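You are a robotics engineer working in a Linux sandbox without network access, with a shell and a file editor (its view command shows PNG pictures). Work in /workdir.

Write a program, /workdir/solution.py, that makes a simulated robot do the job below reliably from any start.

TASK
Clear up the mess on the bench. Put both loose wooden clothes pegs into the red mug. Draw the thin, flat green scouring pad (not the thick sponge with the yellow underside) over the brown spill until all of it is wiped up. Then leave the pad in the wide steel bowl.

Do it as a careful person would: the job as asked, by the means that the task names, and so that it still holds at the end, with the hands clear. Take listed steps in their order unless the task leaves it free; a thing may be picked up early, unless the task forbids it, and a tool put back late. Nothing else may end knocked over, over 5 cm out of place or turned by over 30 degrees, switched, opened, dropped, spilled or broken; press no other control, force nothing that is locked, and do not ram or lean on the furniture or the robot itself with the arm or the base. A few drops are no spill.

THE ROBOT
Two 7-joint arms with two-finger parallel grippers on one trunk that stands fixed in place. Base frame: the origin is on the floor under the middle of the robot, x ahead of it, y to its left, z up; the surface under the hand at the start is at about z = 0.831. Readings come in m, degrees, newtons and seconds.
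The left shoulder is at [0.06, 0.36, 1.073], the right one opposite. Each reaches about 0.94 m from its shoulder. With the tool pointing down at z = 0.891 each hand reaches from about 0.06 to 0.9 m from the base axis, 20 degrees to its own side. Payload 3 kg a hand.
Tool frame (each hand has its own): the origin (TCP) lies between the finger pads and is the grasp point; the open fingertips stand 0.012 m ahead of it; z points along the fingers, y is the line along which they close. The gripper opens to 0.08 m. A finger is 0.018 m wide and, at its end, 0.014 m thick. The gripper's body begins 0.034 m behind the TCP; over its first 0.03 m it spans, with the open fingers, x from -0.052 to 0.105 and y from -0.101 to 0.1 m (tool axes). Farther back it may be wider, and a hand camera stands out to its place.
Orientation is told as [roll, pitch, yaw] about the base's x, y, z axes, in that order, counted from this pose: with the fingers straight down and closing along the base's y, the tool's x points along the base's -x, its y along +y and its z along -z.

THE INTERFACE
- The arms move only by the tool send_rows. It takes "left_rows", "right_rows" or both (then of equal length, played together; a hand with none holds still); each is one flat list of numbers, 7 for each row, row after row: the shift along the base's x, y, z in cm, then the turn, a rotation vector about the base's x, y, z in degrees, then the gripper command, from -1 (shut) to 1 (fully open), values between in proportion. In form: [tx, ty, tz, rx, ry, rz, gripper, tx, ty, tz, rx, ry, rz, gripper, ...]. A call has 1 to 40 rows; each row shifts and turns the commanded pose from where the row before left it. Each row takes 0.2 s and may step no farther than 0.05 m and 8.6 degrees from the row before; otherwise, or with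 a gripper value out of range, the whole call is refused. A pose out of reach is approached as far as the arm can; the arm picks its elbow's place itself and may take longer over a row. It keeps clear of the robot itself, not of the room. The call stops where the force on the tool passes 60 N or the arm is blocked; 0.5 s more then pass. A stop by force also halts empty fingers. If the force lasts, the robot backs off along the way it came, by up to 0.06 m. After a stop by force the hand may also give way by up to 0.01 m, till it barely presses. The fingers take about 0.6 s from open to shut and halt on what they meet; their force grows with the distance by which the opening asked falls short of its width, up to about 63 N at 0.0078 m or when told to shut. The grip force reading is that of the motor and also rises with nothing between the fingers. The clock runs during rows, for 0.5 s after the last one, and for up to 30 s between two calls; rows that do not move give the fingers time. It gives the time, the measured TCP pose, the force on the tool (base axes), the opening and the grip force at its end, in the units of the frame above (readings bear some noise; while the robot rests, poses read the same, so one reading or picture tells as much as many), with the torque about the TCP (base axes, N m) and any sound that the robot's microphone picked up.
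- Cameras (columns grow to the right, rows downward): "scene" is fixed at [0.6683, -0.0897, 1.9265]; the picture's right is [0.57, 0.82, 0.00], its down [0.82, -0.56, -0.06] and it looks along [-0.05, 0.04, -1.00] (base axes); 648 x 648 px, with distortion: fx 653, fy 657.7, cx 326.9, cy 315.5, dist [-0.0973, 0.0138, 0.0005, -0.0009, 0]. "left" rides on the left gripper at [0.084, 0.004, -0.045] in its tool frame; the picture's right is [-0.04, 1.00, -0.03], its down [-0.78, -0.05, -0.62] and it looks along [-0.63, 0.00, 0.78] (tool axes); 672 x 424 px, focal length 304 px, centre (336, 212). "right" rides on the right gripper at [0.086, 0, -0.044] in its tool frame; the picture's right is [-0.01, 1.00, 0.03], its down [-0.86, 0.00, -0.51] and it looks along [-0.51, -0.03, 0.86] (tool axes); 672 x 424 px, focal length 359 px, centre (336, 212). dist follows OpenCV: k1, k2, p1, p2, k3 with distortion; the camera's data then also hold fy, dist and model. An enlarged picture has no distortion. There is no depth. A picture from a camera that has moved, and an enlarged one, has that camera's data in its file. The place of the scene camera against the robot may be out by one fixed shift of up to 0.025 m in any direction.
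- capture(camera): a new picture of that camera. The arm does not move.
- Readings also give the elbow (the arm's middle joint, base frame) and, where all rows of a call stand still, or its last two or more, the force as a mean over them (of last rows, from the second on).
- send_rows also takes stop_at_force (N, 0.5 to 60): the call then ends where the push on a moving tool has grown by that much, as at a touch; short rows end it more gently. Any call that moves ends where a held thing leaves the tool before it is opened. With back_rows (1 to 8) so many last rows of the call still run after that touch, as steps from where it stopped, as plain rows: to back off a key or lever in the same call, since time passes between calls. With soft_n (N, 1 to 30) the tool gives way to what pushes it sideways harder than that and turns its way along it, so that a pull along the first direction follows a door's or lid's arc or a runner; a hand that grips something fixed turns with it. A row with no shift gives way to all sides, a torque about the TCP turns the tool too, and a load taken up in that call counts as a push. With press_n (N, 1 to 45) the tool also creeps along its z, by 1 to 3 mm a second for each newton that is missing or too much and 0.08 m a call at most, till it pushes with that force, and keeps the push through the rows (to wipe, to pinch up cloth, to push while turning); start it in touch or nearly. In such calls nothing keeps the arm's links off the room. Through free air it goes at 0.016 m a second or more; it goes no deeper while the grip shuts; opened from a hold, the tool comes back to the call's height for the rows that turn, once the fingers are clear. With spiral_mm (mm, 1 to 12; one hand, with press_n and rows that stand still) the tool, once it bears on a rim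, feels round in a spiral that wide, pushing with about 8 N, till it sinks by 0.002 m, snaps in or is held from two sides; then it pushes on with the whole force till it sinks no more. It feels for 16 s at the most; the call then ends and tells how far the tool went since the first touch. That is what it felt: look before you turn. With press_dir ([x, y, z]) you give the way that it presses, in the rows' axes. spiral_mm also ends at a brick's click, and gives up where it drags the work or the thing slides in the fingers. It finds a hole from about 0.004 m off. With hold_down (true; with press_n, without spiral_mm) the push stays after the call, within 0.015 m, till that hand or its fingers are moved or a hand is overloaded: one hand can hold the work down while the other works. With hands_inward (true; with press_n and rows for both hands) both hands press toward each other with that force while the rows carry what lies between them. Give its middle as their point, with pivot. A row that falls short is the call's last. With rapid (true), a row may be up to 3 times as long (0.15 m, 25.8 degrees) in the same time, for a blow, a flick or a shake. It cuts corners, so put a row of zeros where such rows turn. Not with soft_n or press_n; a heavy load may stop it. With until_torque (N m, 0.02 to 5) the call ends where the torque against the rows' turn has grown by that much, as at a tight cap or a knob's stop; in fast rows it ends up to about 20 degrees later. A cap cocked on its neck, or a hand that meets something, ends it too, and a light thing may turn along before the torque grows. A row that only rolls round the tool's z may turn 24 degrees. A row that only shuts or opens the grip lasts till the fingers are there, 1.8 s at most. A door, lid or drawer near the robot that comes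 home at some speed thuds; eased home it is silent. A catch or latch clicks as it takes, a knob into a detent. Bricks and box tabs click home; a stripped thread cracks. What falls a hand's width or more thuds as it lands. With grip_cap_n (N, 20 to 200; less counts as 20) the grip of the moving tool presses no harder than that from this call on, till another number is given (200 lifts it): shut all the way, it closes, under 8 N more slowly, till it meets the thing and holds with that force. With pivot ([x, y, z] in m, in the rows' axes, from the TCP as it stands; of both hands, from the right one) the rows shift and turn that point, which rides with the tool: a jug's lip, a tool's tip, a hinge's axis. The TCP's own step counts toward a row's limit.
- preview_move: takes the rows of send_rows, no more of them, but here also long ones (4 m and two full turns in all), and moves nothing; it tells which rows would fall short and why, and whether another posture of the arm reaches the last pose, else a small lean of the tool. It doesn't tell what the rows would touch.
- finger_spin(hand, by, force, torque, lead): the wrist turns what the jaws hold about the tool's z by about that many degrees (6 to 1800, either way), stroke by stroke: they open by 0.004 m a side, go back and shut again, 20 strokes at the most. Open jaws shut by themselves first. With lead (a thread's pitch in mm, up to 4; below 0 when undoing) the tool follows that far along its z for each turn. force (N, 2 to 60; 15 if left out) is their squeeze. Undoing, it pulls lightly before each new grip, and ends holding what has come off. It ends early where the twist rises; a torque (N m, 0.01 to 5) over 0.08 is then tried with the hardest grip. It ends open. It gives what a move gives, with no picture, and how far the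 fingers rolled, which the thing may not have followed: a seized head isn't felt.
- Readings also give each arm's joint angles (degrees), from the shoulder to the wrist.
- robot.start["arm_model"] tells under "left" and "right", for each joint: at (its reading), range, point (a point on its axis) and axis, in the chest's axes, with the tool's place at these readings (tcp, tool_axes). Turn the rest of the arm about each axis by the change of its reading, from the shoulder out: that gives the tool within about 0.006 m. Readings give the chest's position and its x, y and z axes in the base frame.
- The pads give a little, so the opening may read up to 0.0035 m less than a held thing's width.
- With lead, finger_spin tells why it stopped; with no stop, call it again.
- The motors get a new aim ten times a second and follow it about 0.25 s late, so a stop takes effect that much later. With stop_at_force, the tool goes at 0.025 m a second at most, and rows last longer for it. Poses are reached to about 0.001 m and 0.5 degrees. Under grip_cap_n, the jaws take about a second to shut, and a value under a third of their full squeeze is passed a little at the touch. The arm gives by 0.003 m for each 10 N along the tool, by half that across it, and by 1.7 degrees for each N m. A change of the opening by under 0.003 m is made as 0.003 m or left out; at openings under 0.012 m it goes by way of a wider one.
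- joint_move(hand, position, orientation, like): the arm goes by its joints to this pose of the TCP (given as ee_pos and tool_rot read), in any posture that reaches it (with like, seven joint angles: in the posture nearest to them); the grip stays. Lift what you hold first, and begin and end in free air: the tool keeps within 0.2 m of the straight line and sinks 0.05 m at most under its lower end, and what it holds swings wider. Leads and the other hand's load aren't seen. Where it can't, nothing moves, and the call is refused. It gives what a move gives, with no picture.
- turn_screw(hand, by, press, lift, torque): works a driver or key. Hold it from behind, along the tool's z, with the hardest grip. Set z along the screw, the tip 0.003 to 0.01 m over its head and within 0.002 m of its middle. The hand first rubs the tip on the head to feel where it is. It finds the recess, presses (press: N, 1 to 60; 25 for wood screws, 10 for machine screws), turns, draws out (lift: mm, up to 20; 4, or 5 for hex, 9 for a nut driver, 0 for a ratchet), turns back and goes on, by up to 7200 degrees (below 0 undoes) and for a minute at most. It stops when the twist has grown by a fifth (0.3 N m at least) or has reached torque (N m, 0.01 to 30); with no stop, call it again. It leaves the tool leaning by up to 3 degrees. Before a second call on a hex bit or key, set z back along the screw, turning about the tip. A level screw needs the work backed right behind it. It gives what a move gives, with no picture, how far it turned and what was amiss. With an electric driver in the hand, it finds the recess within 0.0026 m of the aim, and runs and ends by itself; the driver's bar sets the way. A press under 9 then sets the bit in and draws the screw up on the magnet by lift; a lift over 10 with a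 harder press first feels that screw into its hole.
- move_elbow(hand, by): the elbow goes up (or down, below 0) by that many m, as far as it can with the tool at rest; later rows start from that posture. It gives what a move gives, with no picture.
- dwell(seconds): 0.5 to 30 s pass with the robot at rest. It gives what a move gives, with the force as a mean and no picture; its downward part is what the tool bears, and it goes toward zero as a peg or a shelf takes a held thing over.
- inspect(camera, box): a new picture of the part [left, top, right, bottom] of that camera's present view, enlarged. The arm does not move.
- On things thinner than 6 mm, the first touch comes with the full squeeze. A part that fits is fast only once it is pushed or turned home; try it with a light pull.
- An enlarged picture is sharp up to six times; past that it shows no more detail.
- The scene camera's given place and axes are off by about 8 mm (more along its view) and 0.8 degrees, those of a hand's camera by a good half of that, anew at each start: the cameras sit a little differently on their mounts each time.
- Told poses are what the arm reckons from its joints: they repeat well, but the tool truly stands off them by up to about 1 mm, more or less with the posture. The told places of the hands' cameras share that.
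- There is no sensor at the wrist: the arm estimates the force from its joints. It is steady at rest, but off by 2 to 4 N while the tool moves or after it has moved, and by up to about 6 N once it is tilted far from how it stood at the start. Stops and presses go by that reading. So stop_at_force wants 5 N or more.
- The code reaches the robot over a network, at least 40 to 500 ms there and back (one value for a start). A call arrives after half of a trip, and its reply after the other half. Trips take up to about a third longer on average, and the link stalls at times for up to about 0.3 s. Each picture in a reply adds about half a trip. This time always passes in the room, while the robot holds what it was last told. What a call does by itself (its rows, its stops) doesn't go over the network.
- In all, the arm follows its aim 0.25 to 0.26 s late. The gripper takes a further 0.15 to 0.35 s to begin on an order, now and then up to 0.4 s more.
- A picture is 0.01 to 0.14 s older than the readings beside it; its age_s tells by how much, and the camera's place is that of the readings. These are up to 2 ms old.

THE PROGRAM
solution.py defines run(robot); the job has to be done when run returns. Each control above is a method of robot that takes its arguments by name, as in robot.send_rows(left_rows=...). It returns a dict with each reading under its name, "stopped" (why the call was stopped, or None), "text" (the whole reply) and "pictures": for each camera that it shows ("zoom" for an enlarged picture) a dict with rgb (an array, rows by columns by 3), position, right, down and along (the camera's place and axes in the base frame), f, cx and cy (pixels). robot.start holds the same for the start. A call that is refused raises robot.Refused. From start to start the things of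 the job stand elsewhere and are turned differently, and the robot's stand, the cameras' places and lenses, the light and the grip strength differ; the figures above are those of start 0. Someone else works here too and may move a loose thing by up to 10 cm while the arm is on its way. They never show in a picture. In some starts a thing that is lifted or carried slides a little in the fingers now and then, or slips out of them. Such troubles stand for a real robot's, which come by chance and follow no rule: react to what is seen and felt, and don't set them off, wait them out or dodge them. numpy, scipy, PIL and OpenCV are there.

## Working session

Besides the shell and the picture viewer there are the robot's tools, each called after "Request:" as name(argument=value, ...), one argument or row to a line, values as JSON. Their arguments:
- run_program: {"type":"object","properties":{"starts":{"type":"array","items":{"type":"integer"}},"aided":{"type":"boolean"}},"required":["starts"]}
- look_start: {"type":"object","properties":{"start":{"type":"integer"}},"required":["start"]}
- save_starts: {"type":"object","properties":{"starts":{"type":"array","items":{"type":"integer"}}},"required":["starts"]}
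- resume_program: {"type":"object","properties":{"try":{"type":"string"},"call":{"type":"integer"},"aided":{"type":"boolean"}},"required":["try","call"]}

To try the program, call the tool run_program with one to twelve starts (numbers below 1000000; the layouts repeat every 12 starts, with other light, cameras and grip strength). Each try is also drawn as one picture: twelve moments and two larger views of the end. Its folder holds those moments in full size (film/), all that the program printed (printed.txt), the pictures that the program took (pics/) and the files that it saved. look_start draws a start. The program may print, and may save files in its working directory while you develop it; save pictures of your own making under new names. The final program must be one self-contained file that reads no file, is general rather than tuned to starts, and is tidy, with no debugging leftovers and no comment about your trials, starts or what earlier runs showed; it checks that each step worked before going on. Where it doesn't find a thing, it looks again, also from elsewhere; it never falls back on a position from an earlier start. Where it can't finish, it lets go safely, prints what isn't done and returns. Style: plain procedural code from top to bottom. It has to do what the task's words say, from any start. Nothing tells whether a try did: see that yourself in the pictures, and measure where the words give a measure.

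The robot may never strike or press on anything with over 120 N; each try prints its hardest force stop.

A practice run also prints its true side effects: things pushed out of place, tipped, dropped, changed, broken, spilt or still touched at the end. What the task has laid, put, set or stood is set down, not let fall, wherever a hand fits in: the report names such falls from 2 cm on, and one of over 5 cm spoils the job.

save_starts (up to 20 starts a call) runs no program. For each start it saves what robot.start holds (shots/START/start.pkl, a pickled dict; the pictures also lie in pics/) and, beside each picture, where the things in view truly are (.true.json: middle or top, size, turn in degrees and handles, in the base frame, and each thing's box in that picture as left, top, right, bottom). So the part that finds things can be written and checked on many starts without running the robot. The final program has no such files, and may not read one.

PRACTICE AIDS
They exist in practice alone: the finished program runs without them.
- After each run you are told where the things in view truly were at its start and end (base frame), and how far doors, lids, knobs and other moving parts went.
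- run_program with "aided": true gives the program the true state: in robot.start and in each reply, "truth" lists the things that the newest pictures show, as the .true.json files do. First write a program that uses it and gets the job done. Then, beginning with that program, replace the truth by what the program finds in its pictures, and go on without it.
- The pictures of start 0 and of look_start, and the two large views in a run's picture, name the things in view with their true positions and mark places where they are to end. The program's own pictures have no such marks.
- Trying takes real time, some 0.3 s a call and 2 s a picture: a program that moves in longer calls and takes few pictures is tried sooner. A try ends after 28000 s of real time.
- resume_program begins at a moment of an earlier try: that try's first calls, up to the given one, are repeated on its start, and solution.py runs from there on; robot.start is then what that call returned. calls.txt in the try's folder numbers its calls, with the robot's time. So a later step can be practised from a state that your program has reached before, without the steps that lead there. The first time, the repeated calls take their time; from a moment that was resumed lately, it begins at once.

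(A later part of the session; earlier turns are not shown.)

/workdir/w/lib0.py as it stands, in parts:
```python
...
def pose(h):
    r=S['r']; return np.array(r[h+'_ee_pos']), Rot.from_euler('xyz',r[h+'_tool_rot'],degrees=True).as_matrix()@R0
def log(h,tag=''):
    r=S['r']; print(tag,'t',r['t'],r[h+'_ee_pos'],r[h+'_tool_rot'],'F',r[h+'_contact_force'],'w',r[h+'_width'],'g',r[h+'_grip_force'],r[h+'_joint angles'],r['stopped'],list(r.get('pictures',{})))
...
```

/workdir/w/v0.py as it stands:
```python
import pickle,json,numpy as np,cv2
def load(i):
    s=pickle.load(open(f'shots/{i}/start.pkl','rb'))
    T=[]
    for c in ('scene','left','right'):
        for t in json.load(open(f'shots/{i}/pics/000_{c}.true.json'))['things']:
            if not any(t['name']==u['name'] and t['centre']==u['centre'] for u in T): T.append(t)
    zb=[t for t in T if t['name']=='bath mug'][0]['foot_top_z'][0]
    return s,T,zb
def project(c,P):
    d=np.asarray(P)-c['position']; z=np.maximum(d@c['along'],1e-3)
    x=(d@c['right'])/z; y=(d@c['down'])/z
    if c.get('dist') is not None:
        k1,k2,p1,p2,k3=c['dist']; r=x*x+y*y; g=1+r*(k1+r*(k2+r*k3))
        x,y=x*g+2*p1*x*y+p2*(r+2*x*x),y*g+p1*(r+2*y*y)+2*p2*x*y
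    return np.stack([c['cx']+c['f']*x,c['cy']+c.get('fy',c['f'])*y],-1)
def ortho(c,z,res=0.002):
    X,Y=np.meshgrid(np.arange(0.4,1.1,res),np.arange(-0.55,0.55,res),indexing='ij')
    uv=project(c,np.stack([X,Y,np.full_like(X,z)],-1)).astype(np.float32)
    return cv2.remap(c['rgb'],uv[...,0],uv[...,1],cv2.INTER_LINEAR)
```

```bash
cd /workdir; mkdir -p src; cat > src/a_head.py <<'EOF'
"""Put the pegs into the mug, wipe up the spill with the pad, leave the pad in the bowl.

Lengths are in metres, angles in degrees, all in the base frame. A pose of a hand is
[x, y, z, roll, pitch, yaw]; the place of a flat thing is [x, y, heading of its long side].
"""
from itertools import product
from types import SimpleNamespace

import cv2
import numpy as np
from scipy import ndimage
from scipy.spatial.transform import Rotation

# The things, by their rough sizes.
PEG_COUNT = 2
PEG_SIZE = np.array([0.072, 0.018, 0.010])
PAD_SIZE = np.array([0.146, 0.096, 0.008])
MUG_RADIUS, MUG_FOOT_RADIUS, MUG_HEIGHT, MUG_HANDLE = 0.0575, 0.042, 0.118, 0.105
BOWL_RADIUS, BOWL_FOOT_RADIUS, BOWL_HEIGHT = 0.131, 0.09, 0.093
CLUTTER_HEIGHT = 0.04
TOLD_BENCH_HEIGHT = 0.831  # serves only until the bench has been touched

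# The robot.
HANDS = ("left", "right")
TOOL_DOWN = np.diag([-1.0, 1.0, -1.0])
FULL_OPENING = 0.08
FINGERTIP = 0.012
WRIST_BACK, WRIST_SIDE, ARM_LENGTH = 0.207, 0.088, 0.719
TRAVEL_HEIGHT = 0.18

# Top view of the bench: rows run along x, columns along y.
CELL = 0.002
CORNER = np.array([0.36, -0.64])
GRID = np.stack(np.meshgrid(np.arange(380), np.arange(640), indexing="ij"), -1) * CELL + CORNER


# ---------------------------------------------------------------- geometry

def direction(heading):
    heading = np.radians(heading)
    return np.stack([np.cos(heading), np.sin(heading)], -1)


def heading_of(vector):
    return np.degrees(np.arctan2(vector[..., 1], vector[..., 0]))


def wrapped(angle, period=360):
    return (angle + period / 2) % period - period / 2


def distance(a, b):
    return np.linalg.norm(a[..., :2] - b[..., :2], axis=-1)


def from_place(place, local):
    """Base x, y of points that are given along and across a place."""
    return (place[..., :2] + local[..., :1] * direction(place[..., 2])
            + local[..., 1:2] * direction(place[..., 2] + 90))


def to_place(place, points):
    """Points, told along and across a place."""
    return (points[..., :2] - place[:2]) @ direction(place[2] + np.array([0, 90])).T


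def at_height(points, z):
    return np.concatenate([points[..., :2], np.full_like(points[..., :1], z)], -1)


def circle(centre, radius, z):
    return at_height(centre[:2] + radius * direction(np.arange(0, 360, 10)), z)


def cell_of(points):
    index = np.rint((points[..., :2] - CORNER) / CELL).astype(int)
    return index[..., 0].clip(0, GRID.shape[0] - 1), index[..., 1].clip(0, GRID.shape[1] - 1)


def footprint(place, size, margin=0.0):
    return (np.abs(to_place(place, GRID)) < size[:2] / 2 + margin).all(-1)


def reshaped(mask, operation, radius):
    """A mask of the top view after an OpenCV morphological operation with a disc."""
    width = 2 * round(radius / CELL) + 1
    disc = cv2.getStructuringElement(cv2.MORPH_ELLIPSE, (width, width))
    return cv2.morphologyEx(mask.astype(np.uint8), operation, disc) > 0


def patches(mask, least_area):
    labels, _ = ndimage.label(mask)
    areas = np.bincount(labels.ravel()) * CELL ** 2
    return [labels == i for i in np.flatnonzero(areas >= least_area) if i]


def area(mask):
    return mask.sum() * CELL ** 2


def gap_map(mask):
    """Distance of each cell from a mask, negative inside it."""
    outside, inside = (cv2.distanceTransform(m.astype(np.uint8), cv2.DIST_L2, 5) for m in (~mask, mask))
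    return np.minimum(outside - inside, 500) * CELL


def hull_mask(shape, pixels):
    mask = np.zeros(shape[:2], np.uint8)
    cv2.fillConvexPoly(mask, cv2.convexHull(np.rint(pixels.clip(-9999, 9999)).astype(np.int32)), 1)
    return mask > 0


def tool_axes(poses):
    """Matrices whose columns are the tool's x, y and z."""
    turns = Rotation.from_euler("xyz", poses[..., 3:].reshape(-1, 3), degrees=True)
    return turns.as_matrix().reshape(*poses.shape[:-1], 3, 3) @ TOOL_DOWN


def raised(poses, z):
    poses = np.array(poses, float)
    poses[..., 2] = z
    return poses


EOF
cat > src/b_see.py <<'EOF'
# ---------------------------------------------------------------- finding things in a picture

def pixels_of(view, points):
    ray = points - view["position"]
    depth = np.maximum(ray @ view["along"], 1e-3)
    return np.stack([view["cx"] + view["f"] * (ray @ view["right"]) / depth,
                     view["cy"] + view["f"] * (ray @ view["down"]) / depth], -1)


def tones_of(rgb):
    """Log red/green, log green/blue and log brightness, each counted from the grey bench."""
    level = np.log(cv2.GaussianBlur(rgb.astype(np.float32), (0, 0), 0.8) + 6)
    tones = np.dstack([level[..., 0] - level[..., 1], level[..., 1] - level[..., 2], level.mean(-1)])
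    lit = tones[tones[..., 2] > min(np.log(60), np.median(tones[..., 2]))]
    counts, reds, greens = np.histogram2d(lit[:, 0], lit[:, 1], 60, [(-0.3, 0.3)] * 2)
    i, j = np.unravel_index(ndimage.gaussian_filter(counts, 1).argmax(), counts.shape)
    off_peak = np.hypot(lit[:, 0] - reds[i] - 0.005, lit[:, 1] - greens[j] - 0.005)
    return tones - np.median(lit[off_peak < off_peak.min() + 0.04], 0)


def make_view(picture, pose, opening):
    """A hand's picture with its tones and the pixels that the fingers leave free."""
    view = dict(picture, tones=tones_of(picture["rgb"]))
    view["free"] = np.ones(picture["rgb"].shape[:2], np.uint8)
    outline = [(-0.003, 0.016), (0.018, 0.016), (0.04, -0.03), (-0.003, -0.03)]
    for side in (-1, 1):
        finger = np.array([(x, side * (opening / 2 + y), z) for x in (-0.014, 0.014) for y, z in outline])
        view["free"][hull_mask(view["free"].shape, pixels_of(view, pose[:3] + finger @ tool_axes(pose).T))] = 0
    return view


def top_view(view, z):
    """The three tones as they lie on the level z, and which cells the picture shows."""
    pixels = pixels_of(view, at_height(GRID, z)).astype(np.float32)
    tones = cv2.remap(view["tones"], pixels, None, cv2.INTER_LINEAR, borderMode=cv2.BORDER_REPLICATE)
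    seen = cv2.remap(view["free"], pixels, None, cv2.INTER_NEAREST) > 0
    return tones, seen


def is_red(tones):
    return (tones[..., 0] > 0.4) & (tones[..., 1] < 0.6 * tones[..., 0])


def is_green(tones):
    return (tones[..., 0] < -0.12) & (tones[..., 1] > 0.1) & (tones[..., 1] - tones[..., 0] > 0.33)


def is_brown(tones, least=0.15):
    red, yellow, light = np.moveaxis(tones, -1, 0)
    return (red + yellow > least) & (yellow > 0.25 * red) & (red > 0.27 * yellow) & (light > -0.9)


def shadow_of(view, points, z):
    """The cells of the level z that a convex body hides from the camera."""
    ray = points - view["position"]
    spots = view["position"] + ray * (z - view["position"][2]) / np.minimum(ray[:, 2:], -1e-3)
    return hull_mask(GRID.shape, ((spots[:, :2] - CORNER) / CELL)[:, ::-1])


def mug_body(mug, bench, margin=0.0):
    return np.vstack([circle(mug, MUG_RADIUS + margin, bench + MUG_HEIGHT),
                      circle(mug, MUG_FOOT_RADIUS + margin, bench)])


def bowl_body(bowl, bench, margin=0.0):
    return np.vstack([circle(bowl, BOWL_RADIUS + margin, bench + BOWL_HEIGHT),
                      circle(bowl, BOWL_FOOT_RADIUS + margin, bench)])


def find_rim(shade, seen, radius, contrast):
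    """For each cell, the share of a circle round it, of about this radius, that runs along an edge."""
    along_x, along_y = np.gradient(cv2.GaussianBlur(shade, (0, 0), 1.0))
    strength = np.hypot(along_x, along_y) + 1e-6
    weight = np.minimum(strength / contrast, 1) * reshaped(seen, cv2.MORPH_ERODE, 0.006) / strength ** 2
    edges = ((along_x ** 2 - along_y ** 2) * weight, 2 * along_x * along_y * weight)
    reach = int(1.1 * radius / CELL) + 3
    x, y = np.mgrid[-reach:reach + 1, -reach:reach + 1]
    twice = 2 * np.arctan2(y, x)
    scores = []
    for size in np.arange(0.93, 1.075, CELL / radius) * radius / CELL:
        ring = np.exp(-(np.hypot(x, y) - size) ** 2 / 2)
        ring /= ring.sum()
        scores.append(cv2.filter2D(edges[0], -1, ring * np.cos(twice), borderType=cv2.BORDER_CONSTANT)
                      + cv2.filter2D(edges[1], -1, ring * np.sin(twice), borderType=cv2.BORDER_CONSTANT))
    return np.max(scores, 0)


def find_mug(view, bench):
    """The middle of the mug's mouth, and a score."""
    tones, seen = top_view(view, bench + MUG_HEIGHT)
    width = int(1.5 * MUG_RADIUS / CELL)
    red_share = cv2.blur((is_red(tones) & seen).astype(np.float32), (width, width))
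    score = find_rim(np.minimum(tones[..., 0], 0.7), seen, MUG_RADIUS, 0.15) * (red_share > 0.3)
    return GRID.reshape(-1, 2)[score.argmax()], score.max()


def find_bowl(view, bench):
    """The middle of the bowl's rim, and a score."""
    tones, seen = top_view(view, bench + BOWL_HEIGHT)
    score = find_rim(tones[..., 2], seen, BOWL_RADIUS, 0.05)
    return GRID.reshape(-1, 2)[score.argmax()], score.max()


def find_handle(views, mug, bench):
    """The heading of the mug's handle: that in which its bow falls on red in all views."""
    bow = np.array([(0.7, 0.85), (0.85, 0.82), (0.93, 0.72), (0.93, 0.55), (0.85, 0.4), (0.7, 0.3)])
    headings = np.arange(0, 360, 4)
    points = at_height(mug[:2] + direction(headings)[:, None] * bow[:, :1] * MUG_HANDLE, bench)
    points[..., 2] += bow[:, 1] * MUG_HEIGHT
    score = np.zeros(len(headings))
    for view in views:
        red = cv2.dilate(is_red(view["tones"]).astype(np.float32), np.ones((7, 7)))
        pixels = pixels_of(view, points).astype(np.float32)
        score += cv2.remap(red, pixels, None, cv2.INTER_LINEAR, borderValue=0.7).sum(1)
    return headings[ndimage.gaussian_filter1d(score, 1.5, mode="wrap").argmax()]


def find_pad(view, bench):
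    """The place of the green rectangle that is nearest to the pad in size, and a score."""
    tones, seen = top_view(view, bench + PAD_SIZE[2] / 2)
    green = reshaped(is_green(tones) & seen, cv2.MORPH_OPEN, 0.004)
    best = (None, 0.0)
    for patch in patches(green, 0.5 * PAD_SIZE[0] * PAD_SIZE[1]):
        middle, sides, heading = cv2.minAreaRect((GRID[patch] * 1000).astype(np.float32))
        place = np.array([*np.divide(middle, 1000), wrapped(heading + 90 * (sides[0] < sides[1]), 180)])
        ideal = footprint(place, PAD_SIZE, 0.002)
        patch = ndimage.binary_fill_holes(patch)
        score = (ideal & patch).sum() / (ideal | patch).sum()
        if score > best[1]:
            best = (place, score)
    return best


def find_spill(view, bench, hidden):
    """The cells of the largest broad patch of even brown."""
    tones, seen = top_view(view, bench)
    brown = is_brown(tones) & seen & ~hidden
    best = np.zeros_like(brown)
    for patch in patches(reshaped(brown, cv2.MORPH_OPEN, 0.018), 0.0012):
        even = np.abs(tones - np.median(tones[patch], 0)).max(-1) < 0.1
        if even[patch].mean() > 0.55 and area(patch) < 0.03 and area(patch & even) > area(best):
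            core = reshaped(even & brown & reshaped(patch, cv2.MORPH_DILATE, 0.02), cv2.MORPH_OPEN, 0.004)
            best = reshaped(core, cv2.MORPH_DILATE, 0.004) & brown
    return best


def find_pegs(view, level, hidden):
    """Places and scores of the wood-coloured bars of a peg's size that lie on this level."""
    tones, seen = top_view(view, level + 0.7 * PEG_SIZE[2])
    wood = reshaped(is_brown(tones) & seen & ~hidden, cv2.MORPH_CLOSE, 0.004)
    offsets = np.stack(np.mgrid[-28:29, -28:29], -1) * CELL
    headings = np.arange(0, 180, 10)
    templates = []
    for heading in headings:
        local = np.abs(to_place(np.array([0, 0, heading]), offsets))
        bar = (local < (0.031, 0.005)).all(-1)
        sides = (local < (0.031, 0.024)).all(-1) & (local[..., 1] > 0.017)
        ends = (local < (0.054, 0.008)).all(-1) & (local[..., 0] > 0.045)
        templates.append(bar / bar.sum() - 0.7 * sides / sides.sum() - 0.5 * ends / ends.sum())
    found = []
    for patch in patches(wood, 0.0005):
        window = ndimage.find_objects(patch.astype(int))[0]
        part, cells = patch[window].astype(np.float32), GRID[window]
        for _ in range(PEG_COUNT):
            scores = np.array([cv2.filter2D(part, -1, t, borderType=cv2.BORDER_CONSTANT) for t in templates])
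            k, i, j = np.unravel_index(scores.argmax(), scores.shape)
            if scores.max() < 0.6:
                break
            place = np.array([*cells[i, j], headings[k]])
            for _ in range(3):
                own = (np.abs(to_place(place, cells)) < (0.044, 0.014)).all(-1) & (part > 0)
                place[2] = wrapped(heading_of(np.linalg.eigh(np.cov(cells[own].T))[1][:, 1]), 180)
                place[:2] = from_place(place, np.percentile(to_place(place, cells[own]), (2, 98), 0).mean(0))
            found.append((place, scores.max()))
            part[own] = 0
    return found


def find_bare_bench(view, bench):
    """The cells that show nothing but bench, and those that show the dark beyond its edge."""
    tones, seen = top_view(view, bench)
    smooth = cv2.GaussianBlur(tones, (0, 0), 1.2)
    edge = np.hypot(*np.gradient(cv2.medianBlur(smooth[..., 2].copy(), 5))) > 0.04
    marked = (edge | (np.hypot(smooth[..., 0], smooth[..., 1]) > 0.055)) & seen
    covered = np.zeros_like(seen)
    for patch in patches(reshaped(marked, cv2.MORPH_CLOSE, 0.002), 0.0005):
        covered |= patch
    bare = reshaped(seen & ~covered, cv2.MORPH_OPEN, 0.006)
    return bare


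EOF
cat > w/t1.py <<'EOF'
import sys,glob,time; sys.path.insert(0,'w')
import v0,pickle
exec(open('src/a_head.py').read()+open('src/b_see.py').read())
def cases():
    for i in range(60):
        s,T,zb=v0.load(i)
        yield f's{i}',T,zb,[make_view(s['pictures'][h],np.array(s[h+'_ee_pos']+s[h+'_tool_rot']),s[h+'_width']) for h in HANDS]
def surveys():
    for f in sorted(glob.glob('runs/*/survey.pkl')):
        i=int(f.split('start')[1].split('/')[0]); _,T,zb=v0.load(i); r=pickle.load(open(f,'rb'))
        yield f'v{i}',T,zb,[make_view(s['pictures'][h],np.array(s[h+'_ee_pos']+s[h+'_tool_rot']),s[h+'_width']) for h,s in zip(HANDS,r)]
def truths(T):
    g=lambda n:[t for t in T if t['name']==n]
    m=g('bath mug')[0]; hd=m['yaw']+180
    mug=np.array([*(np.array(m['centre'][:2])-0.0235*direction(hd)),hd])
    p=g('scouring pad')[0]; k=np.array(p['corners']); e=k[0]-k[3]
    if np.linalg.norm(e)<0.12: e=k[1]-k[0]
    return mug,np.array(g('steel bowl')[0]['centre'][:2]),np.array([*p['centre'][:2],heading_of(e)]),[np.array([*t['centre'][:2],t['yaw']]) for t in g('clothes peg')]
if __name__=='__main__':
  E={k:[] for k in('mug','bowl','pad','peg','handle','spill')}
  t0=time.time();n=0
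  for name,T,zb,views in (surveys() if sys.argv[1]=='v' else cases()):
    mug,bowl,pad,pegs=truths(T); n+=1
    for h,v in zip(HANDS,views):
        for k,fn,t in(('mug',find_mug,mug),('bowl',find_bowl,bowl),('pad',find_pad,pad)):
            p,s=fn(v,zb)
            E[k].append([h=='left',s,*((p[:2]-t[:2])*1e3 if p is not None else(999,999))])
            if k=='mug' and h=='left' and distance(p,t)<0.02: E['handle'].append(wrapped(find_handle(views,p,zb)-mug[2]))
        hid=shadow_of(v,mug_body(mug,zb,0.006),zb)
        sp=find_spill(v,zb,hid); E['spill'].append([area(sp)*1e4,*(GRID[sp].mean(0) if sp.any() else(0,0))])
        if not sp.any() or distance(GRID[sp].mean(0),np.array([0.85,0]))>0.1: print(name,h,'spill',E['spill'][-1])
        F=find_pegs(v,zb,hid|reshaped(sp,cv2.MORPH_DILATE,0.004))
        for p,s in F:
            t=min(pegs,key=lambda t:distance(t,p))
            if distance(t,p)>0.025: print(name,h,'FALSE peg',p.round(3),round(s,2))
            else: E['peg'].append([s,*(to_place(t,p)*1e3),wrapped(p[2]-t[2],180)])
        seen=top_view(v,zb)[1]&~hid
        for t in pegs:
            if not any(distance(t,p)<0.025 for p,s in F) and seen[footprint(t,PEG_SIZE)].all(): print(name,h,'MISSED',t)
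  print('time',(time.time()-t0)/n)
  np.set_printoptions(suppress=True,linewidth=200)
  for k in('mug','bowl','pad'):
    A=np.array(E[k],float)
    for L in(1,0):
        B=A[A[:,0]==L]; ok=np.hypot(B[:,2],B[:,3])<25
        print(k,'left' if L else 'right',ok.sum(),'of',len(B),'scores ok',np.percentile(B[ok,1],[0,10,50,100]).round(2) if ok.any() else None,'bad',np.sort(B[~ok,1])[-3:].round(2),'err',B[ok,2:].mean(0).round(1),B[ok,2:].std(0).round(1))
  print('handle',np.sort(np.round(E['handle'])))
  for k in('peg','spill'): print(k,len(E[k])); print(np.percentile(E[k],[0,5,50,95,100],axis=0).T.round(2))
EOF
python3 w/t1.py v 2>&1 | tail -60
```

```text
Traceback (most recent call last):
  File "/workdir/w/t1.py", line 22, in <module>
    for name,T,zb,views in (surveys() if sys.argv[1]=='v' else cases()):
                            ^^^^^^^^^^^^^^^^^^^^^^^^^^^^^^^^^^^^^^^^^^
  File "/workdir/w/t1.py", line 11, in surveys
    yield f'v{i}',T,zb,[make_view(s['pictures'][h],np.array(s[h+'_ee_pos']+s[h+'_tool_rot']),s[h+'_width']) for h,s in zip(HANDS,r)]
                                                            ~^^^^^^^^^^^^^
KeyError: 'left_ee_pos'
```

```bash
cd /workdir && ls . src w runs && cat src/a_head.py
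```

```text
.:
pics
runs
shots
solution.py
src
start0
w

runs:
002_start0
003_start0
004_start0
004_start12
007_start1
007_start10
007_start13
007_start15
007_start24
007_start3
008_start14
008_start22
008_start25
008_start26
008_start27
008_start36
008_start37
008_start38
008_start39
008_start49
008_start50
008_start51

src:
a_head.py
b_see.py

w:
a.png
e1.py
e2.py
e3.py
e4.py
e5.py
h.png
ids.py
lib0.py
m0.png
m1.png
m2.png
m3.png
m4.png
mont.py
t1.py
v0.py
v1.py
"""Put the pegs into the mug, wipe up the spill with the pad, leave the pad in the bowl.

Lengths are in metres, angles in degrees, all in the base frame. A pose of a hand is
[x, y, z, roll, pitch, yaw]; the place of a flat thing is [x, y, heading of its long side].
"""
from itertools import product
from types import SimpleNamespace

import cv2
import numpy as np
from scipy import ndimage
from scipy.spatial.transform import Rotation

# The things, by their rough sizes.
PEG_COUNT = 2
PEG_SIZE = np.array([0.072, 0.018, 0.010])
PAD_SIZE = np.array([0.146, 0.096, 0.008])
MUG_RADIUS, MUG_FOOT_RADIUS, MUG_HEIGHT, MUG_HANDLE = 0.0575, 0.042, 0.118, 0.105
BOWL_RADIUS, BOWL_FOOT_RADIUS, BOWL_HEIGHT = 0.131, 0.09, 0.093
CLUTTER_HEIGHT = 0.04
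TOLD_BENCH_HEIGHT = 0.831  # serves only until the bench has been touched

# The robot.
HANDS = ("left", "right")
TOOL_DOWN = np.diag([-1.0, 1.0, -1.0])
FULL_OPENING = 0.08
FINGERTIP = 0.012
WRIST_BACK, WRIST_SIDE, ARM_LENGTH = 0.207, 0.088, 0.719
TRAVEL_HEIGHT = 0.18

# Top view of the bench: rows run along x, columns along y.
CELL = 0.002
CORNER = np.array([0.36, -0.64])
GRID = np.stack(np.meshgrid(np.arange(380), np.arange(640), indexing="ij"), -1) * CELL + CORNER


# ---------------------------------------------------------------- geometry

def direction(heading):
    heading = np.radians(heading)
    return np.stack([np.cos(heading), np.sin(heading)], -1)


def heading_of(vector):
    return np.degrees(np.arctan2(vector[..., 1], vector[..., 0]))


def wrapped(angle, period=360):
    return (angle + period / 2) % period - period / 2


def distance(a, b):
    return np.linalg.norm(a[..., :2] - b[..., :2], axis=-1)


def from_place(place, local):
    """Base x, y of points that are given along and across a place."""
    return (place[..., :2] + local[..., :1] * direction(place[..., 2])
            + local[..., 1:2] * direction(place[..., 2] + 90))


def to_place(place, points):
    """Points, told along and across a place."""
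    return (points[..., :2] - place[:2]) @ direction(place[2] + np.array([0, 90])).T


def at_height(points, z):
    return np.concatenate([points[..., :2], np.full_like(points[..., :1], z)], -1)


def circle(centre, radius, z):
    return at_height(centre[:2] + radius * direction(np.arange(0, 360, 10)), z)


def cell_of(points):
    index = np.rint((points[..., :2] - CORNER) / CELL).astype(int)
    return index[..., 0].clip(0, GRID.shape[0] - 1), index[..., 1].clip(0, GRID.shape[1] - 1)


def footprint(place, size, margin=0.0):
    return (np.abs(to_place(place, GRID)) < size[:2] / 2 + margin).all(-1)


def reshaped(mask, operation, radius):
    """A mask of the top view after an OpenCV morphological operation with a disc."""
    width = 2 * round(radius / CELL) + 1
    disc = cv2.getStructuringElement(cv2.MORPH_ELLIPSE, (width, width))
    return cv2.morphologyEx(mask.astype(np.uint8), operation, disc) > 0


def patches(mask, least_area):
    labels, _ = ndimage.label(mask)
    areas = np.bincount(labels.ravel()) * CELL ** 2
    return [labels == i for i in np.flatnonzero(areas >= least_area) if i]


def area(mask):
    return mask.sum() * CELL ** 2


def gap_map(mask):
    """Distance of each cell from a mask, negative inside it."""
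    outside, inside = (cv2.distanceTransform(m.astype(np.uint8), cv2.DIST_L2, 5) for m in (~mask, mask))
    return np.minimum(outside - inside, 500) * CELL


def hull_mask(shape, pixels):
    mask = np.zeros(shape[:2], np.uint8)
    cv2.fillConvexPoly(mask, cv2.convexHull(np.rint(pixels.clip(-9999, 9999)).astype(np.int32)), 1)
    return mask > 0


def tool_axes(poses):
    """Matrices whose columns are the tool's x, y and z."""
    turns = Rotation.from_euler("xyz", poses[..., 3:].reshape(-1, 3), degrees=True)
    return turns.as_matrix().reshape(*poses.shape[:-1], 3, 3) @ TOOL_DOWN


def raised(poses, z):
    poses = np.array(poses, float)
    poses[..., 2] = z
    return poses
```

```bash
cd /workdir && cat src/b_see.py; cat w/t1.py; cat w/v0.py
```

```text
# ---------------------------------------------------------------- finding things in a picture

def pixels_of(view, points):
    ray = points - view["position"]
    depth = np.maximum(ray @ view["along"], 1e-3)
    return np.stack([view["cx"] + view["f"] * (ray @ view["right"]) / depth,
                     view["cy"] + view["f"] * (ray @ view["down"]) / depth], -1)


def tones_of(rgb):
    """Log red/green, log green/blue and log brightness, each counted from the grey bench."""
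    level = np.log(cv2.GaussianBlur(rgb.astype(np.float32), (0, 0), 0.8) + 6)
    tones = np.dstack([level[..., 0] - level[..., 1], level[..., 1] - level[..., 2], level.mean(-1)])
    lit = tones[tones[..., 2] > min(np.log(60), np.median(tones[..., 2]))]
    counts, reds, greens = np.histogram2d(lit[:, 0], lit[:, 1], 60, [(-0.3, 0.3)] * 2)
    i, j = np.unravel_index(ndimage.gaussian_filter(counts, 1).argmax(), counts.shape)
    off_peak = np.hypot(lit[:, 0] - reds[i] - 0.005, lit[:, 1] - greens[j] - 0.005)
    return tones - np.median(lit[off_peak < off_peak.min() + 0.04], 0)


def make_view(picture, pose, opening):
    """A hand's picture with its tones and the pixels that the fingers leave free."""
    view = dict(picture, tones=tones_of(picture["rgb"]))
    view["free"] = np.ones(picture["rgb"].shape[:2], np.uint8)
    outline = [(-0.003, 0.016), (0.018, 0.016), (0.04, -0.03), (-0.003, -0.03)]
    for side in (-1, 1):
        finger = np.array([(x, side * (opening / 2 + y), z) for x in (-0.014, 0.014) for y, z in outline])
        view["free"][hull_mask(view["free"].shape, pixels_of(view, pose[:3] + finger @ tool_axes(pose).T))] = 0
    return view


def top_view(view, z):
    """The three tones as they lie on the level z, and which cells the picture shows."""
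    pixels = pixels_of(view, at_height(GRID, z)).astype(np.float32)
    tones = cv2.remap(view["tones"], pixels, None, cv2.INTER_LINEAR, borderMode=cv2.BORDER_REPLICATE)
    seen = cv2.remap(view["free"], pixels, None, cv2.INTER_NEAREST) > 0
    return tones, seen


def is_red(tones):
    return (tones[..., 0] > 0.4) & (tones[..., 1] < 0.6 * tones[..., 0])


def is_green(tones):
    return (tones[..., 0] < -0.12) & (tones[..., 1] > 0.1) & (tones[..., 1] - tones[..., 0] > 0.33)


def is_brown(tones, least=0.15):
    red, yellow, light = np.moveaxis(tones, -1, 0)
    return (red + yellow > least) & (yellow > 0.25 * red) & (red > 0.27 * yellow) & (light > -0.9)


def shadow_of(view, points, z):
    """The cells of the level z that a convex body hides from the camera."""
    ray = points - view["position"]
    spots = view["position"] + ray * (z - view["position"][2]) / np.minimum(ray[:, 2:], -1e-3)
    return hull_mask(GRID.shape, ((spots[:, :2] - CORNER) / CELL)[:, ::-1])


def mug_body(mug, bench, margin=0.0):
    return np.vstack([circle(mug, MUG_RADIUS + margin, bench + MUG_HEIGHT),
                      circle(mug, MUG_FOOT_RADIUS + margin, bench)])


def bowl_body(bowl, bench, margin=0.0):
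    return np.vstack([circle(bowl, BOWL_RADIUS + margin, bench + BOWL_HEIGHT),
                      circle(bowl, BOWL_FOOT_RADIUS + margin, bench)])


def find_rim(shade, seen, radius, contrast):
    """For each cell, the share of a circle round it, of about this radius, that runs along an edge."""
    along_x, along_y = np.gradient(cv2.GaussianBlur(shade, (0, 0), 1.0))
    strength = np.hypot(along_x, along_y) + 1e-6
    weight = np.minimum(strength / contrast, 1) * reshaped(seen, cv2.MORPH_ERODE, 0.006) / strength ** 2
    edges = ((along_x ** 2 - along_y ** 2) * weight, 2 * along_x * along_y * weight)
    reach = int(1.1 * radius / CELL) + 3
    x, y = np.mgrid[-reach:reach + 1, -reach:reach + 1]
    twice = 2 * np.arctan2(y, x)
    scores = []
    for size in np.arange(0.93, 1.075, CELL / radius) * radius / CELL:
        ring = np.exp(-(np.hypot(x, y) - size) ** 2 / 2)
        ring /= ring.sum()
        scores.append(cv2.filter2D(edges[0], -1, ring * np.cos(twice), borderType=cv2.BORDER_CONSTANT)
                      + cv2.filter2D(edges[1], -1, ring * np.sin(twice), borderType=cv2.BORDER_CONSTANT))
    return np.max(scores, 0)


def find_mug(view, bench):
    """The middle of the mug's mouth, and a score."""
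    tones, seen = top_view(view, bench + MUG_HEIGHT)
    width = int(1.5 * MUG_RADIUS / CELL)
    red_share = cv2.blur((is_red(tones) & seen).astype(np.float32), (width, width))
    score = find_rim(np.minimum(tones[..., 0], 0.7), seen, MUG_RADIUS, 0.15) * (red_share > 0.3)
    return GRID.reshape(-1, 2)[score.argmax()], score.max()


def find_bowl(view, bench):
    """The middle of the bowl's rim, and a score."""
    tones, seen = top_view(view, bench + BOWL_HEIGHT)
    score = find_rim(tones[..., 2], seen, BOWL_RADIUS, 0.05)
    return GRID.reshape(-1, 2)[score.argmax()], score.max()


def find_handle(views, mug, bench):
    """The heading of the mug's handle: that in which its bow falls on red in all views."""
    bow = np.array([(0.7, 0.85), (0.85, 0.82), (0.93, 0.72), (0.93, 0.55), (0.85, 0.4), (0.7, 0.3)])
    headings = np.arange(0, 360, 4)
    points = at_height(mug[:2] + direction(headings)[:, None] * bow[:, :1] * MUG_HANDLE, bench)
    points[..., 2] += bow[:, 1] * MUG_HEIGHT
    score = np.zeros(len(headings))
    for view in views:
        red = cv2.dilate(is_red(view["tones"]).astype(np.float32), np.ones((7, 7)))
        pixels = pixels_of(view, points).astype(np.float32)
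        score += cv2.remap(red, pixels, None, cv2.INTER_LINEAR, borderValue=0.7).sum(1)
    return headings[ndimage.gaussian_filter1d(score, 1.5, mode="wrap").argmax()]


def find_pad(view, bench):
    """The place of the green rectangle that is nearest to the pad in size, and a score."""
    tones, seen = top_view(view, bench + PAD_SIZE[2] / 2)
    green = reshaped(is_green(tones) & seen, cv2.MORPH_OPEN, 0.004)
    best = (None, 0.0)
    for patch in patches(green, 0.5 * PAD_SIZE[0] * PAD_SIZE[1]):
        middle, sides, heading = cv2.minAreaRect((GRID[patch] * 1000).astype(np.float32))
        place = np.array([*np.divide(middle, 1000), wrapped(heading + 90 * (sides[0] < sides[1]), 180)])
        ideal = footprint(place, PAD_SIZE, 0.002)
        patch = ndimage.binary_fill_holes(patch)
        score = (ideal & patch).sum() / (ideal | patch).sum()
        if score > best[1]:
            best = (place, score)
    return best


def find_spill(view, bench, hidden):
    """The cells of the largest broad patch of even brown."""
    tones, seen = top_view(view, bench)
    brown = is_brown(tones) & seen & ~hidden
    best = np.zeros_like(brown)
    for patch in patches(reshaped(brown, cv2.MORPH_OPEN, 0.018), 0.0012):
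        even = np.abs(tones - np.median(tones[patch], 0)).max(-1) < 0.1
        if even[patch].mean() > 0.55 and area(patch) < 0.03 and area(patch & even) > area(best):
            core = reshaped(even & brown & reshaped(patch, cv2.MORPH_DILATE, 0.02), cv2.MORPH_OPEN, 0.004)
            best = reshaped(core, cv2.MORPH_DILATE, 0.004) & brown
    return best


def find_pegs(view, level, hidden):
    """Places and scores of the wood-coloured bars of a peg's size that lie on this level."""
    tones, seen = top_view(view, level + 0.7 * PEG_SIZE[2])
    wood = reshaped(is_brown(tones) & seen & ~hidden, cv2.MORPH_CLOSE, 0.004)
    offsets = np.stack(np.mgrid[-28:29, -28:29], -1) * CELL
    headings = np.arange(0, 180, 10)
    templates = []
    for heading in headings:
        local = np.abs(to_place(np.array([0, 0, heading]), offsets))
        bar = (local < (0.031, 0.005)).all(-1)
        sides = (local < (0.031, 0.024)).all(-1) & (local[..., 1] > 0.017)
        ends = (local < (0.054, 0.008)).all(-1) & (local[..., 0] > 0.045)
        templates.append(bar / bar.sum() - 0.7 * sides / sides.sum() - 0.5 * ends / ends.sum())
    found = []
    for patch in patches(wood, 0.0005):
        window = ndimage.find_objects(patch.astype(int))[0]
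        part, cells = patch[window].astype(np.float32), GRID[window]
        for _ in range(PEG_COUNT):
            scores = np.array([cv2.filter2D(part, -1, t, borderType=cv2.BORDER_CONSTANT) for t in templates])
            k, i, j = np.unravel_index(scores.argmax(), scores.shape)
            if scores.max() < 0.6:
                break
            place = np.array([*cells[i, j], headings[k]])
            for _ in range(3):
                own = (np.abs(to_place(place, cells)) < (0.044, 0.014)).all(-1) & (part > 0)
                place[2] = wrapped(heading_of(np.linalg.eigh(np.cov(cells[own].T))[1][:, 1]), 180)
                place[:2] = from_place(place, np.percentile(to_place(place, cells[own]), (2, 98), 0).mean(0))
            found.append((place, scores.max()))
            part[own] = 0
    return found


def find_bare_bench(view, bench):
    """The cells that show nothing but bench, and those that show the dark beyond its edge."""
    tones, seen = top_view(view, bench)
    smooth = cv2.GaussianBlur(tones, (0, 0), 1.2)
    edge = np.hypot(*np.gradient(cv2.medianBlur(smooth[..., 2].copy(), 5))) > 0.04
    marked = (edge | (np.hypot(smooth[..., 0], smooth[..., 1]) > 0.055)) & seen
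    covered = np.zeros_like(seen)
    for patch in patches(reshaped(marked, cv2.MORPH_CLOSE, 0.002), 0.0005):
        covered |= patch
    bare = reshaped(seen & ~covered, cv2.MORPH_OPEN, 0.006)
    return bare


import sys,glob,time; sys.path.insert(0,'w')
import v0,pickle
exec(open('src/a_head.py').read()+open('src/b_see.py').read())
def cases():
    for i in range(60):
        s,T,zb=v0.load(i)
        yield f's{i}',T,zb,[make_view(s['pictures'][h],np.array(s[h+'_ee_pos']+s[h+'_tool_rot']),s[h+'_width']) for h in HANDS]
def surveys():
    for f in sorted(glob.glob('runs/*/survey.pkl')):
        i=int(f.split('start')[1].split('/')[0]); _,T,zb=v0.load(i); r=pickle.load(open(f,'rb'))
        yield f'v{i}',T,zb,[make_view(s['pictures'][h],np.array(s[h+'_ee_pos']+s[h+'_tool_rot']),s[h+'_width']) for h,s in zip(HANDS,r)]
def truths(T):
    g=lambda n:[t for t in T if t['name']==n]
    m=g('bath mug')[0]; hd=m['yaw']+180
    mug=np.array([*(np.array(m['centre'][:2])-0.0235*direction(hd)),hd])
    p=g('scouring pad')[0]; k=np.array(p['corners']); e=k[0]-k[3]
    if np.linalg.norm(e)<0.12: e=k[1]-k[0]
    return mug,np.array(g('steel bowl')[0]['centre'][:2]),np.array([*p['centre'][:2],heading_of(e)]),[np.array([*t['centre'][:2],t['yaw']]) for t in g('clothes peg')]
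if __name__=='__main__':
  E={k:[] for k in('mug','bowl','pad','peg','handle','spill')}
  t0=time.time();n=0
  for name,T,zb,views in (surveys() if sys.argv[1]=='v' else cases()):
    mug,bowl,pad,pegs=truths(T); n+=1
    for h,v in zip(HANDS,views):
        for k,fn,t in(('mug',find_mug,mug),('bowl',find_bowl,bowl),('pad',find_pad,pad)):
            p,s=fn(v,zb)
            E[k].append([h=='left',s,*((p[:2]-t[:2])*1e3 if p is not None else(999,999))])
            if k=='mug' and h=='left' and distance(p,t)<0.02: E['handle'].append(wrapped(find_handle(views,p,zb)-mug[2]))
        hid=shadow_of(v,mug_body(mug,zb,0.006),zb)
        sp=find_spill(v,zb,hid); E['spill'].append([area(sp)*1e4,*(GRID[sp].mean(0) if sp.any() else(0,0))])
        if not sp.any() or distance(GRID[sp].mean(0),np.array([0.85,0]))>0.1: print(name,h,'spill',E['spill'][-1])
        F=find_pegs(v,zb,hid|reshaped(sp,cv2.MORPH_DILATE,0.004))
        for p,s in F:
            t=min(pegs,key=lambda t:distance(t,p))
            if distance(t,p)>0.025: print(name,h,'FALSE peg',p.round(3),round(s,2))
            else: E['peg'].append([s,*(to_place(t,p)*1e3),wrapped(p[2]-t[2],180)])
        seen=top_view(v,zb)[1]&~hid
        for t in pegs:
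            if not any(distance(t,p)<0.025 for p,s in F) and seen[footprint(t,PEG_SIZE)].all(): print(name,h,'MISSED',t)
  print('time',(time.time()-t0)/n)
  np.set_printoptions(suppress=True,linewidth=200)
  for k in('mug','bowl','pad'):
    A=np.array(E[k],float)
    for L in(1,0):
        B=A[A[:,0]==L]; ok=np.hypot(B[:,2],B[:,3])<25
        print(k,'left' if L else 'right',ok.sum(),'of',len(B),'scores ok',np.percentile(B[ok,1],[0,10,50,100]).round(2) if ok.any() else None,'bad',np.sort(B[~ok,1])[-3:].round(2),'err',B[ok,2:].mean(0).round(1),B[ok,2:].std(0).round(1))
  print('handle',np.sort(np.round(E['handle'])))
  for k in('peg','spill'): print(k,len(E[k])); print(np.percentile(E[k],[0,5,50,95,100],axis=0).T.round(2))
import pickle,json,numpy as np,cv2
def load(i):
    s=pickle.load(open(f'shots/{i}/start.pkl','rb'))
    T=[]
    for c in ('scene','left','right'):
        for t in json.load(open(f'shots/{i}/pics/000_{c}.true.json'))['things']:
            if not any(t['name']==u['name'] and t['centre']==u['centre'] for u in T): T.append(t)
    zb=[t for t in T if t['name']=='bath mug'][0]['foot_top_z'][0]
    return s,T,zb
def project(c,P):
    d=np.asarray(P)-c['position']; z=np.maximum(d@c['along'],1e-3)
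    x=(d@c['right'])/z; y=(d@c['down'])/z
    if c.get('dist') is not None:
        k1,k2,p1,p2,k3=c['dist']; r=x*x+y*y; g=1+r*(k1+r*(k2+r*k3))
        x,y=x*g+2*p1*x*y+p2*(r+2*x*x),y*g+p1*(r+2*y*y)+2*p2*x*y
    return np.stack([c['cx']+c['f']*x,c['cy']+c.get('fy',c['f'])*y],-1)
def ortho(c,z,res=0.002):
    X,Y=np.meshgrid(np.arange(0.4,1.1,res),np.arange(-0.55,0.55,res),indexing='ij')
    uv=project(c,np.stack([X,Y,np.full_like(X,z)],-1)).astype(np.float32)
    return cv2.remap(c['rgb'],uv[...,0],uv[...,1],cv2.INTER_LINEAR)
```

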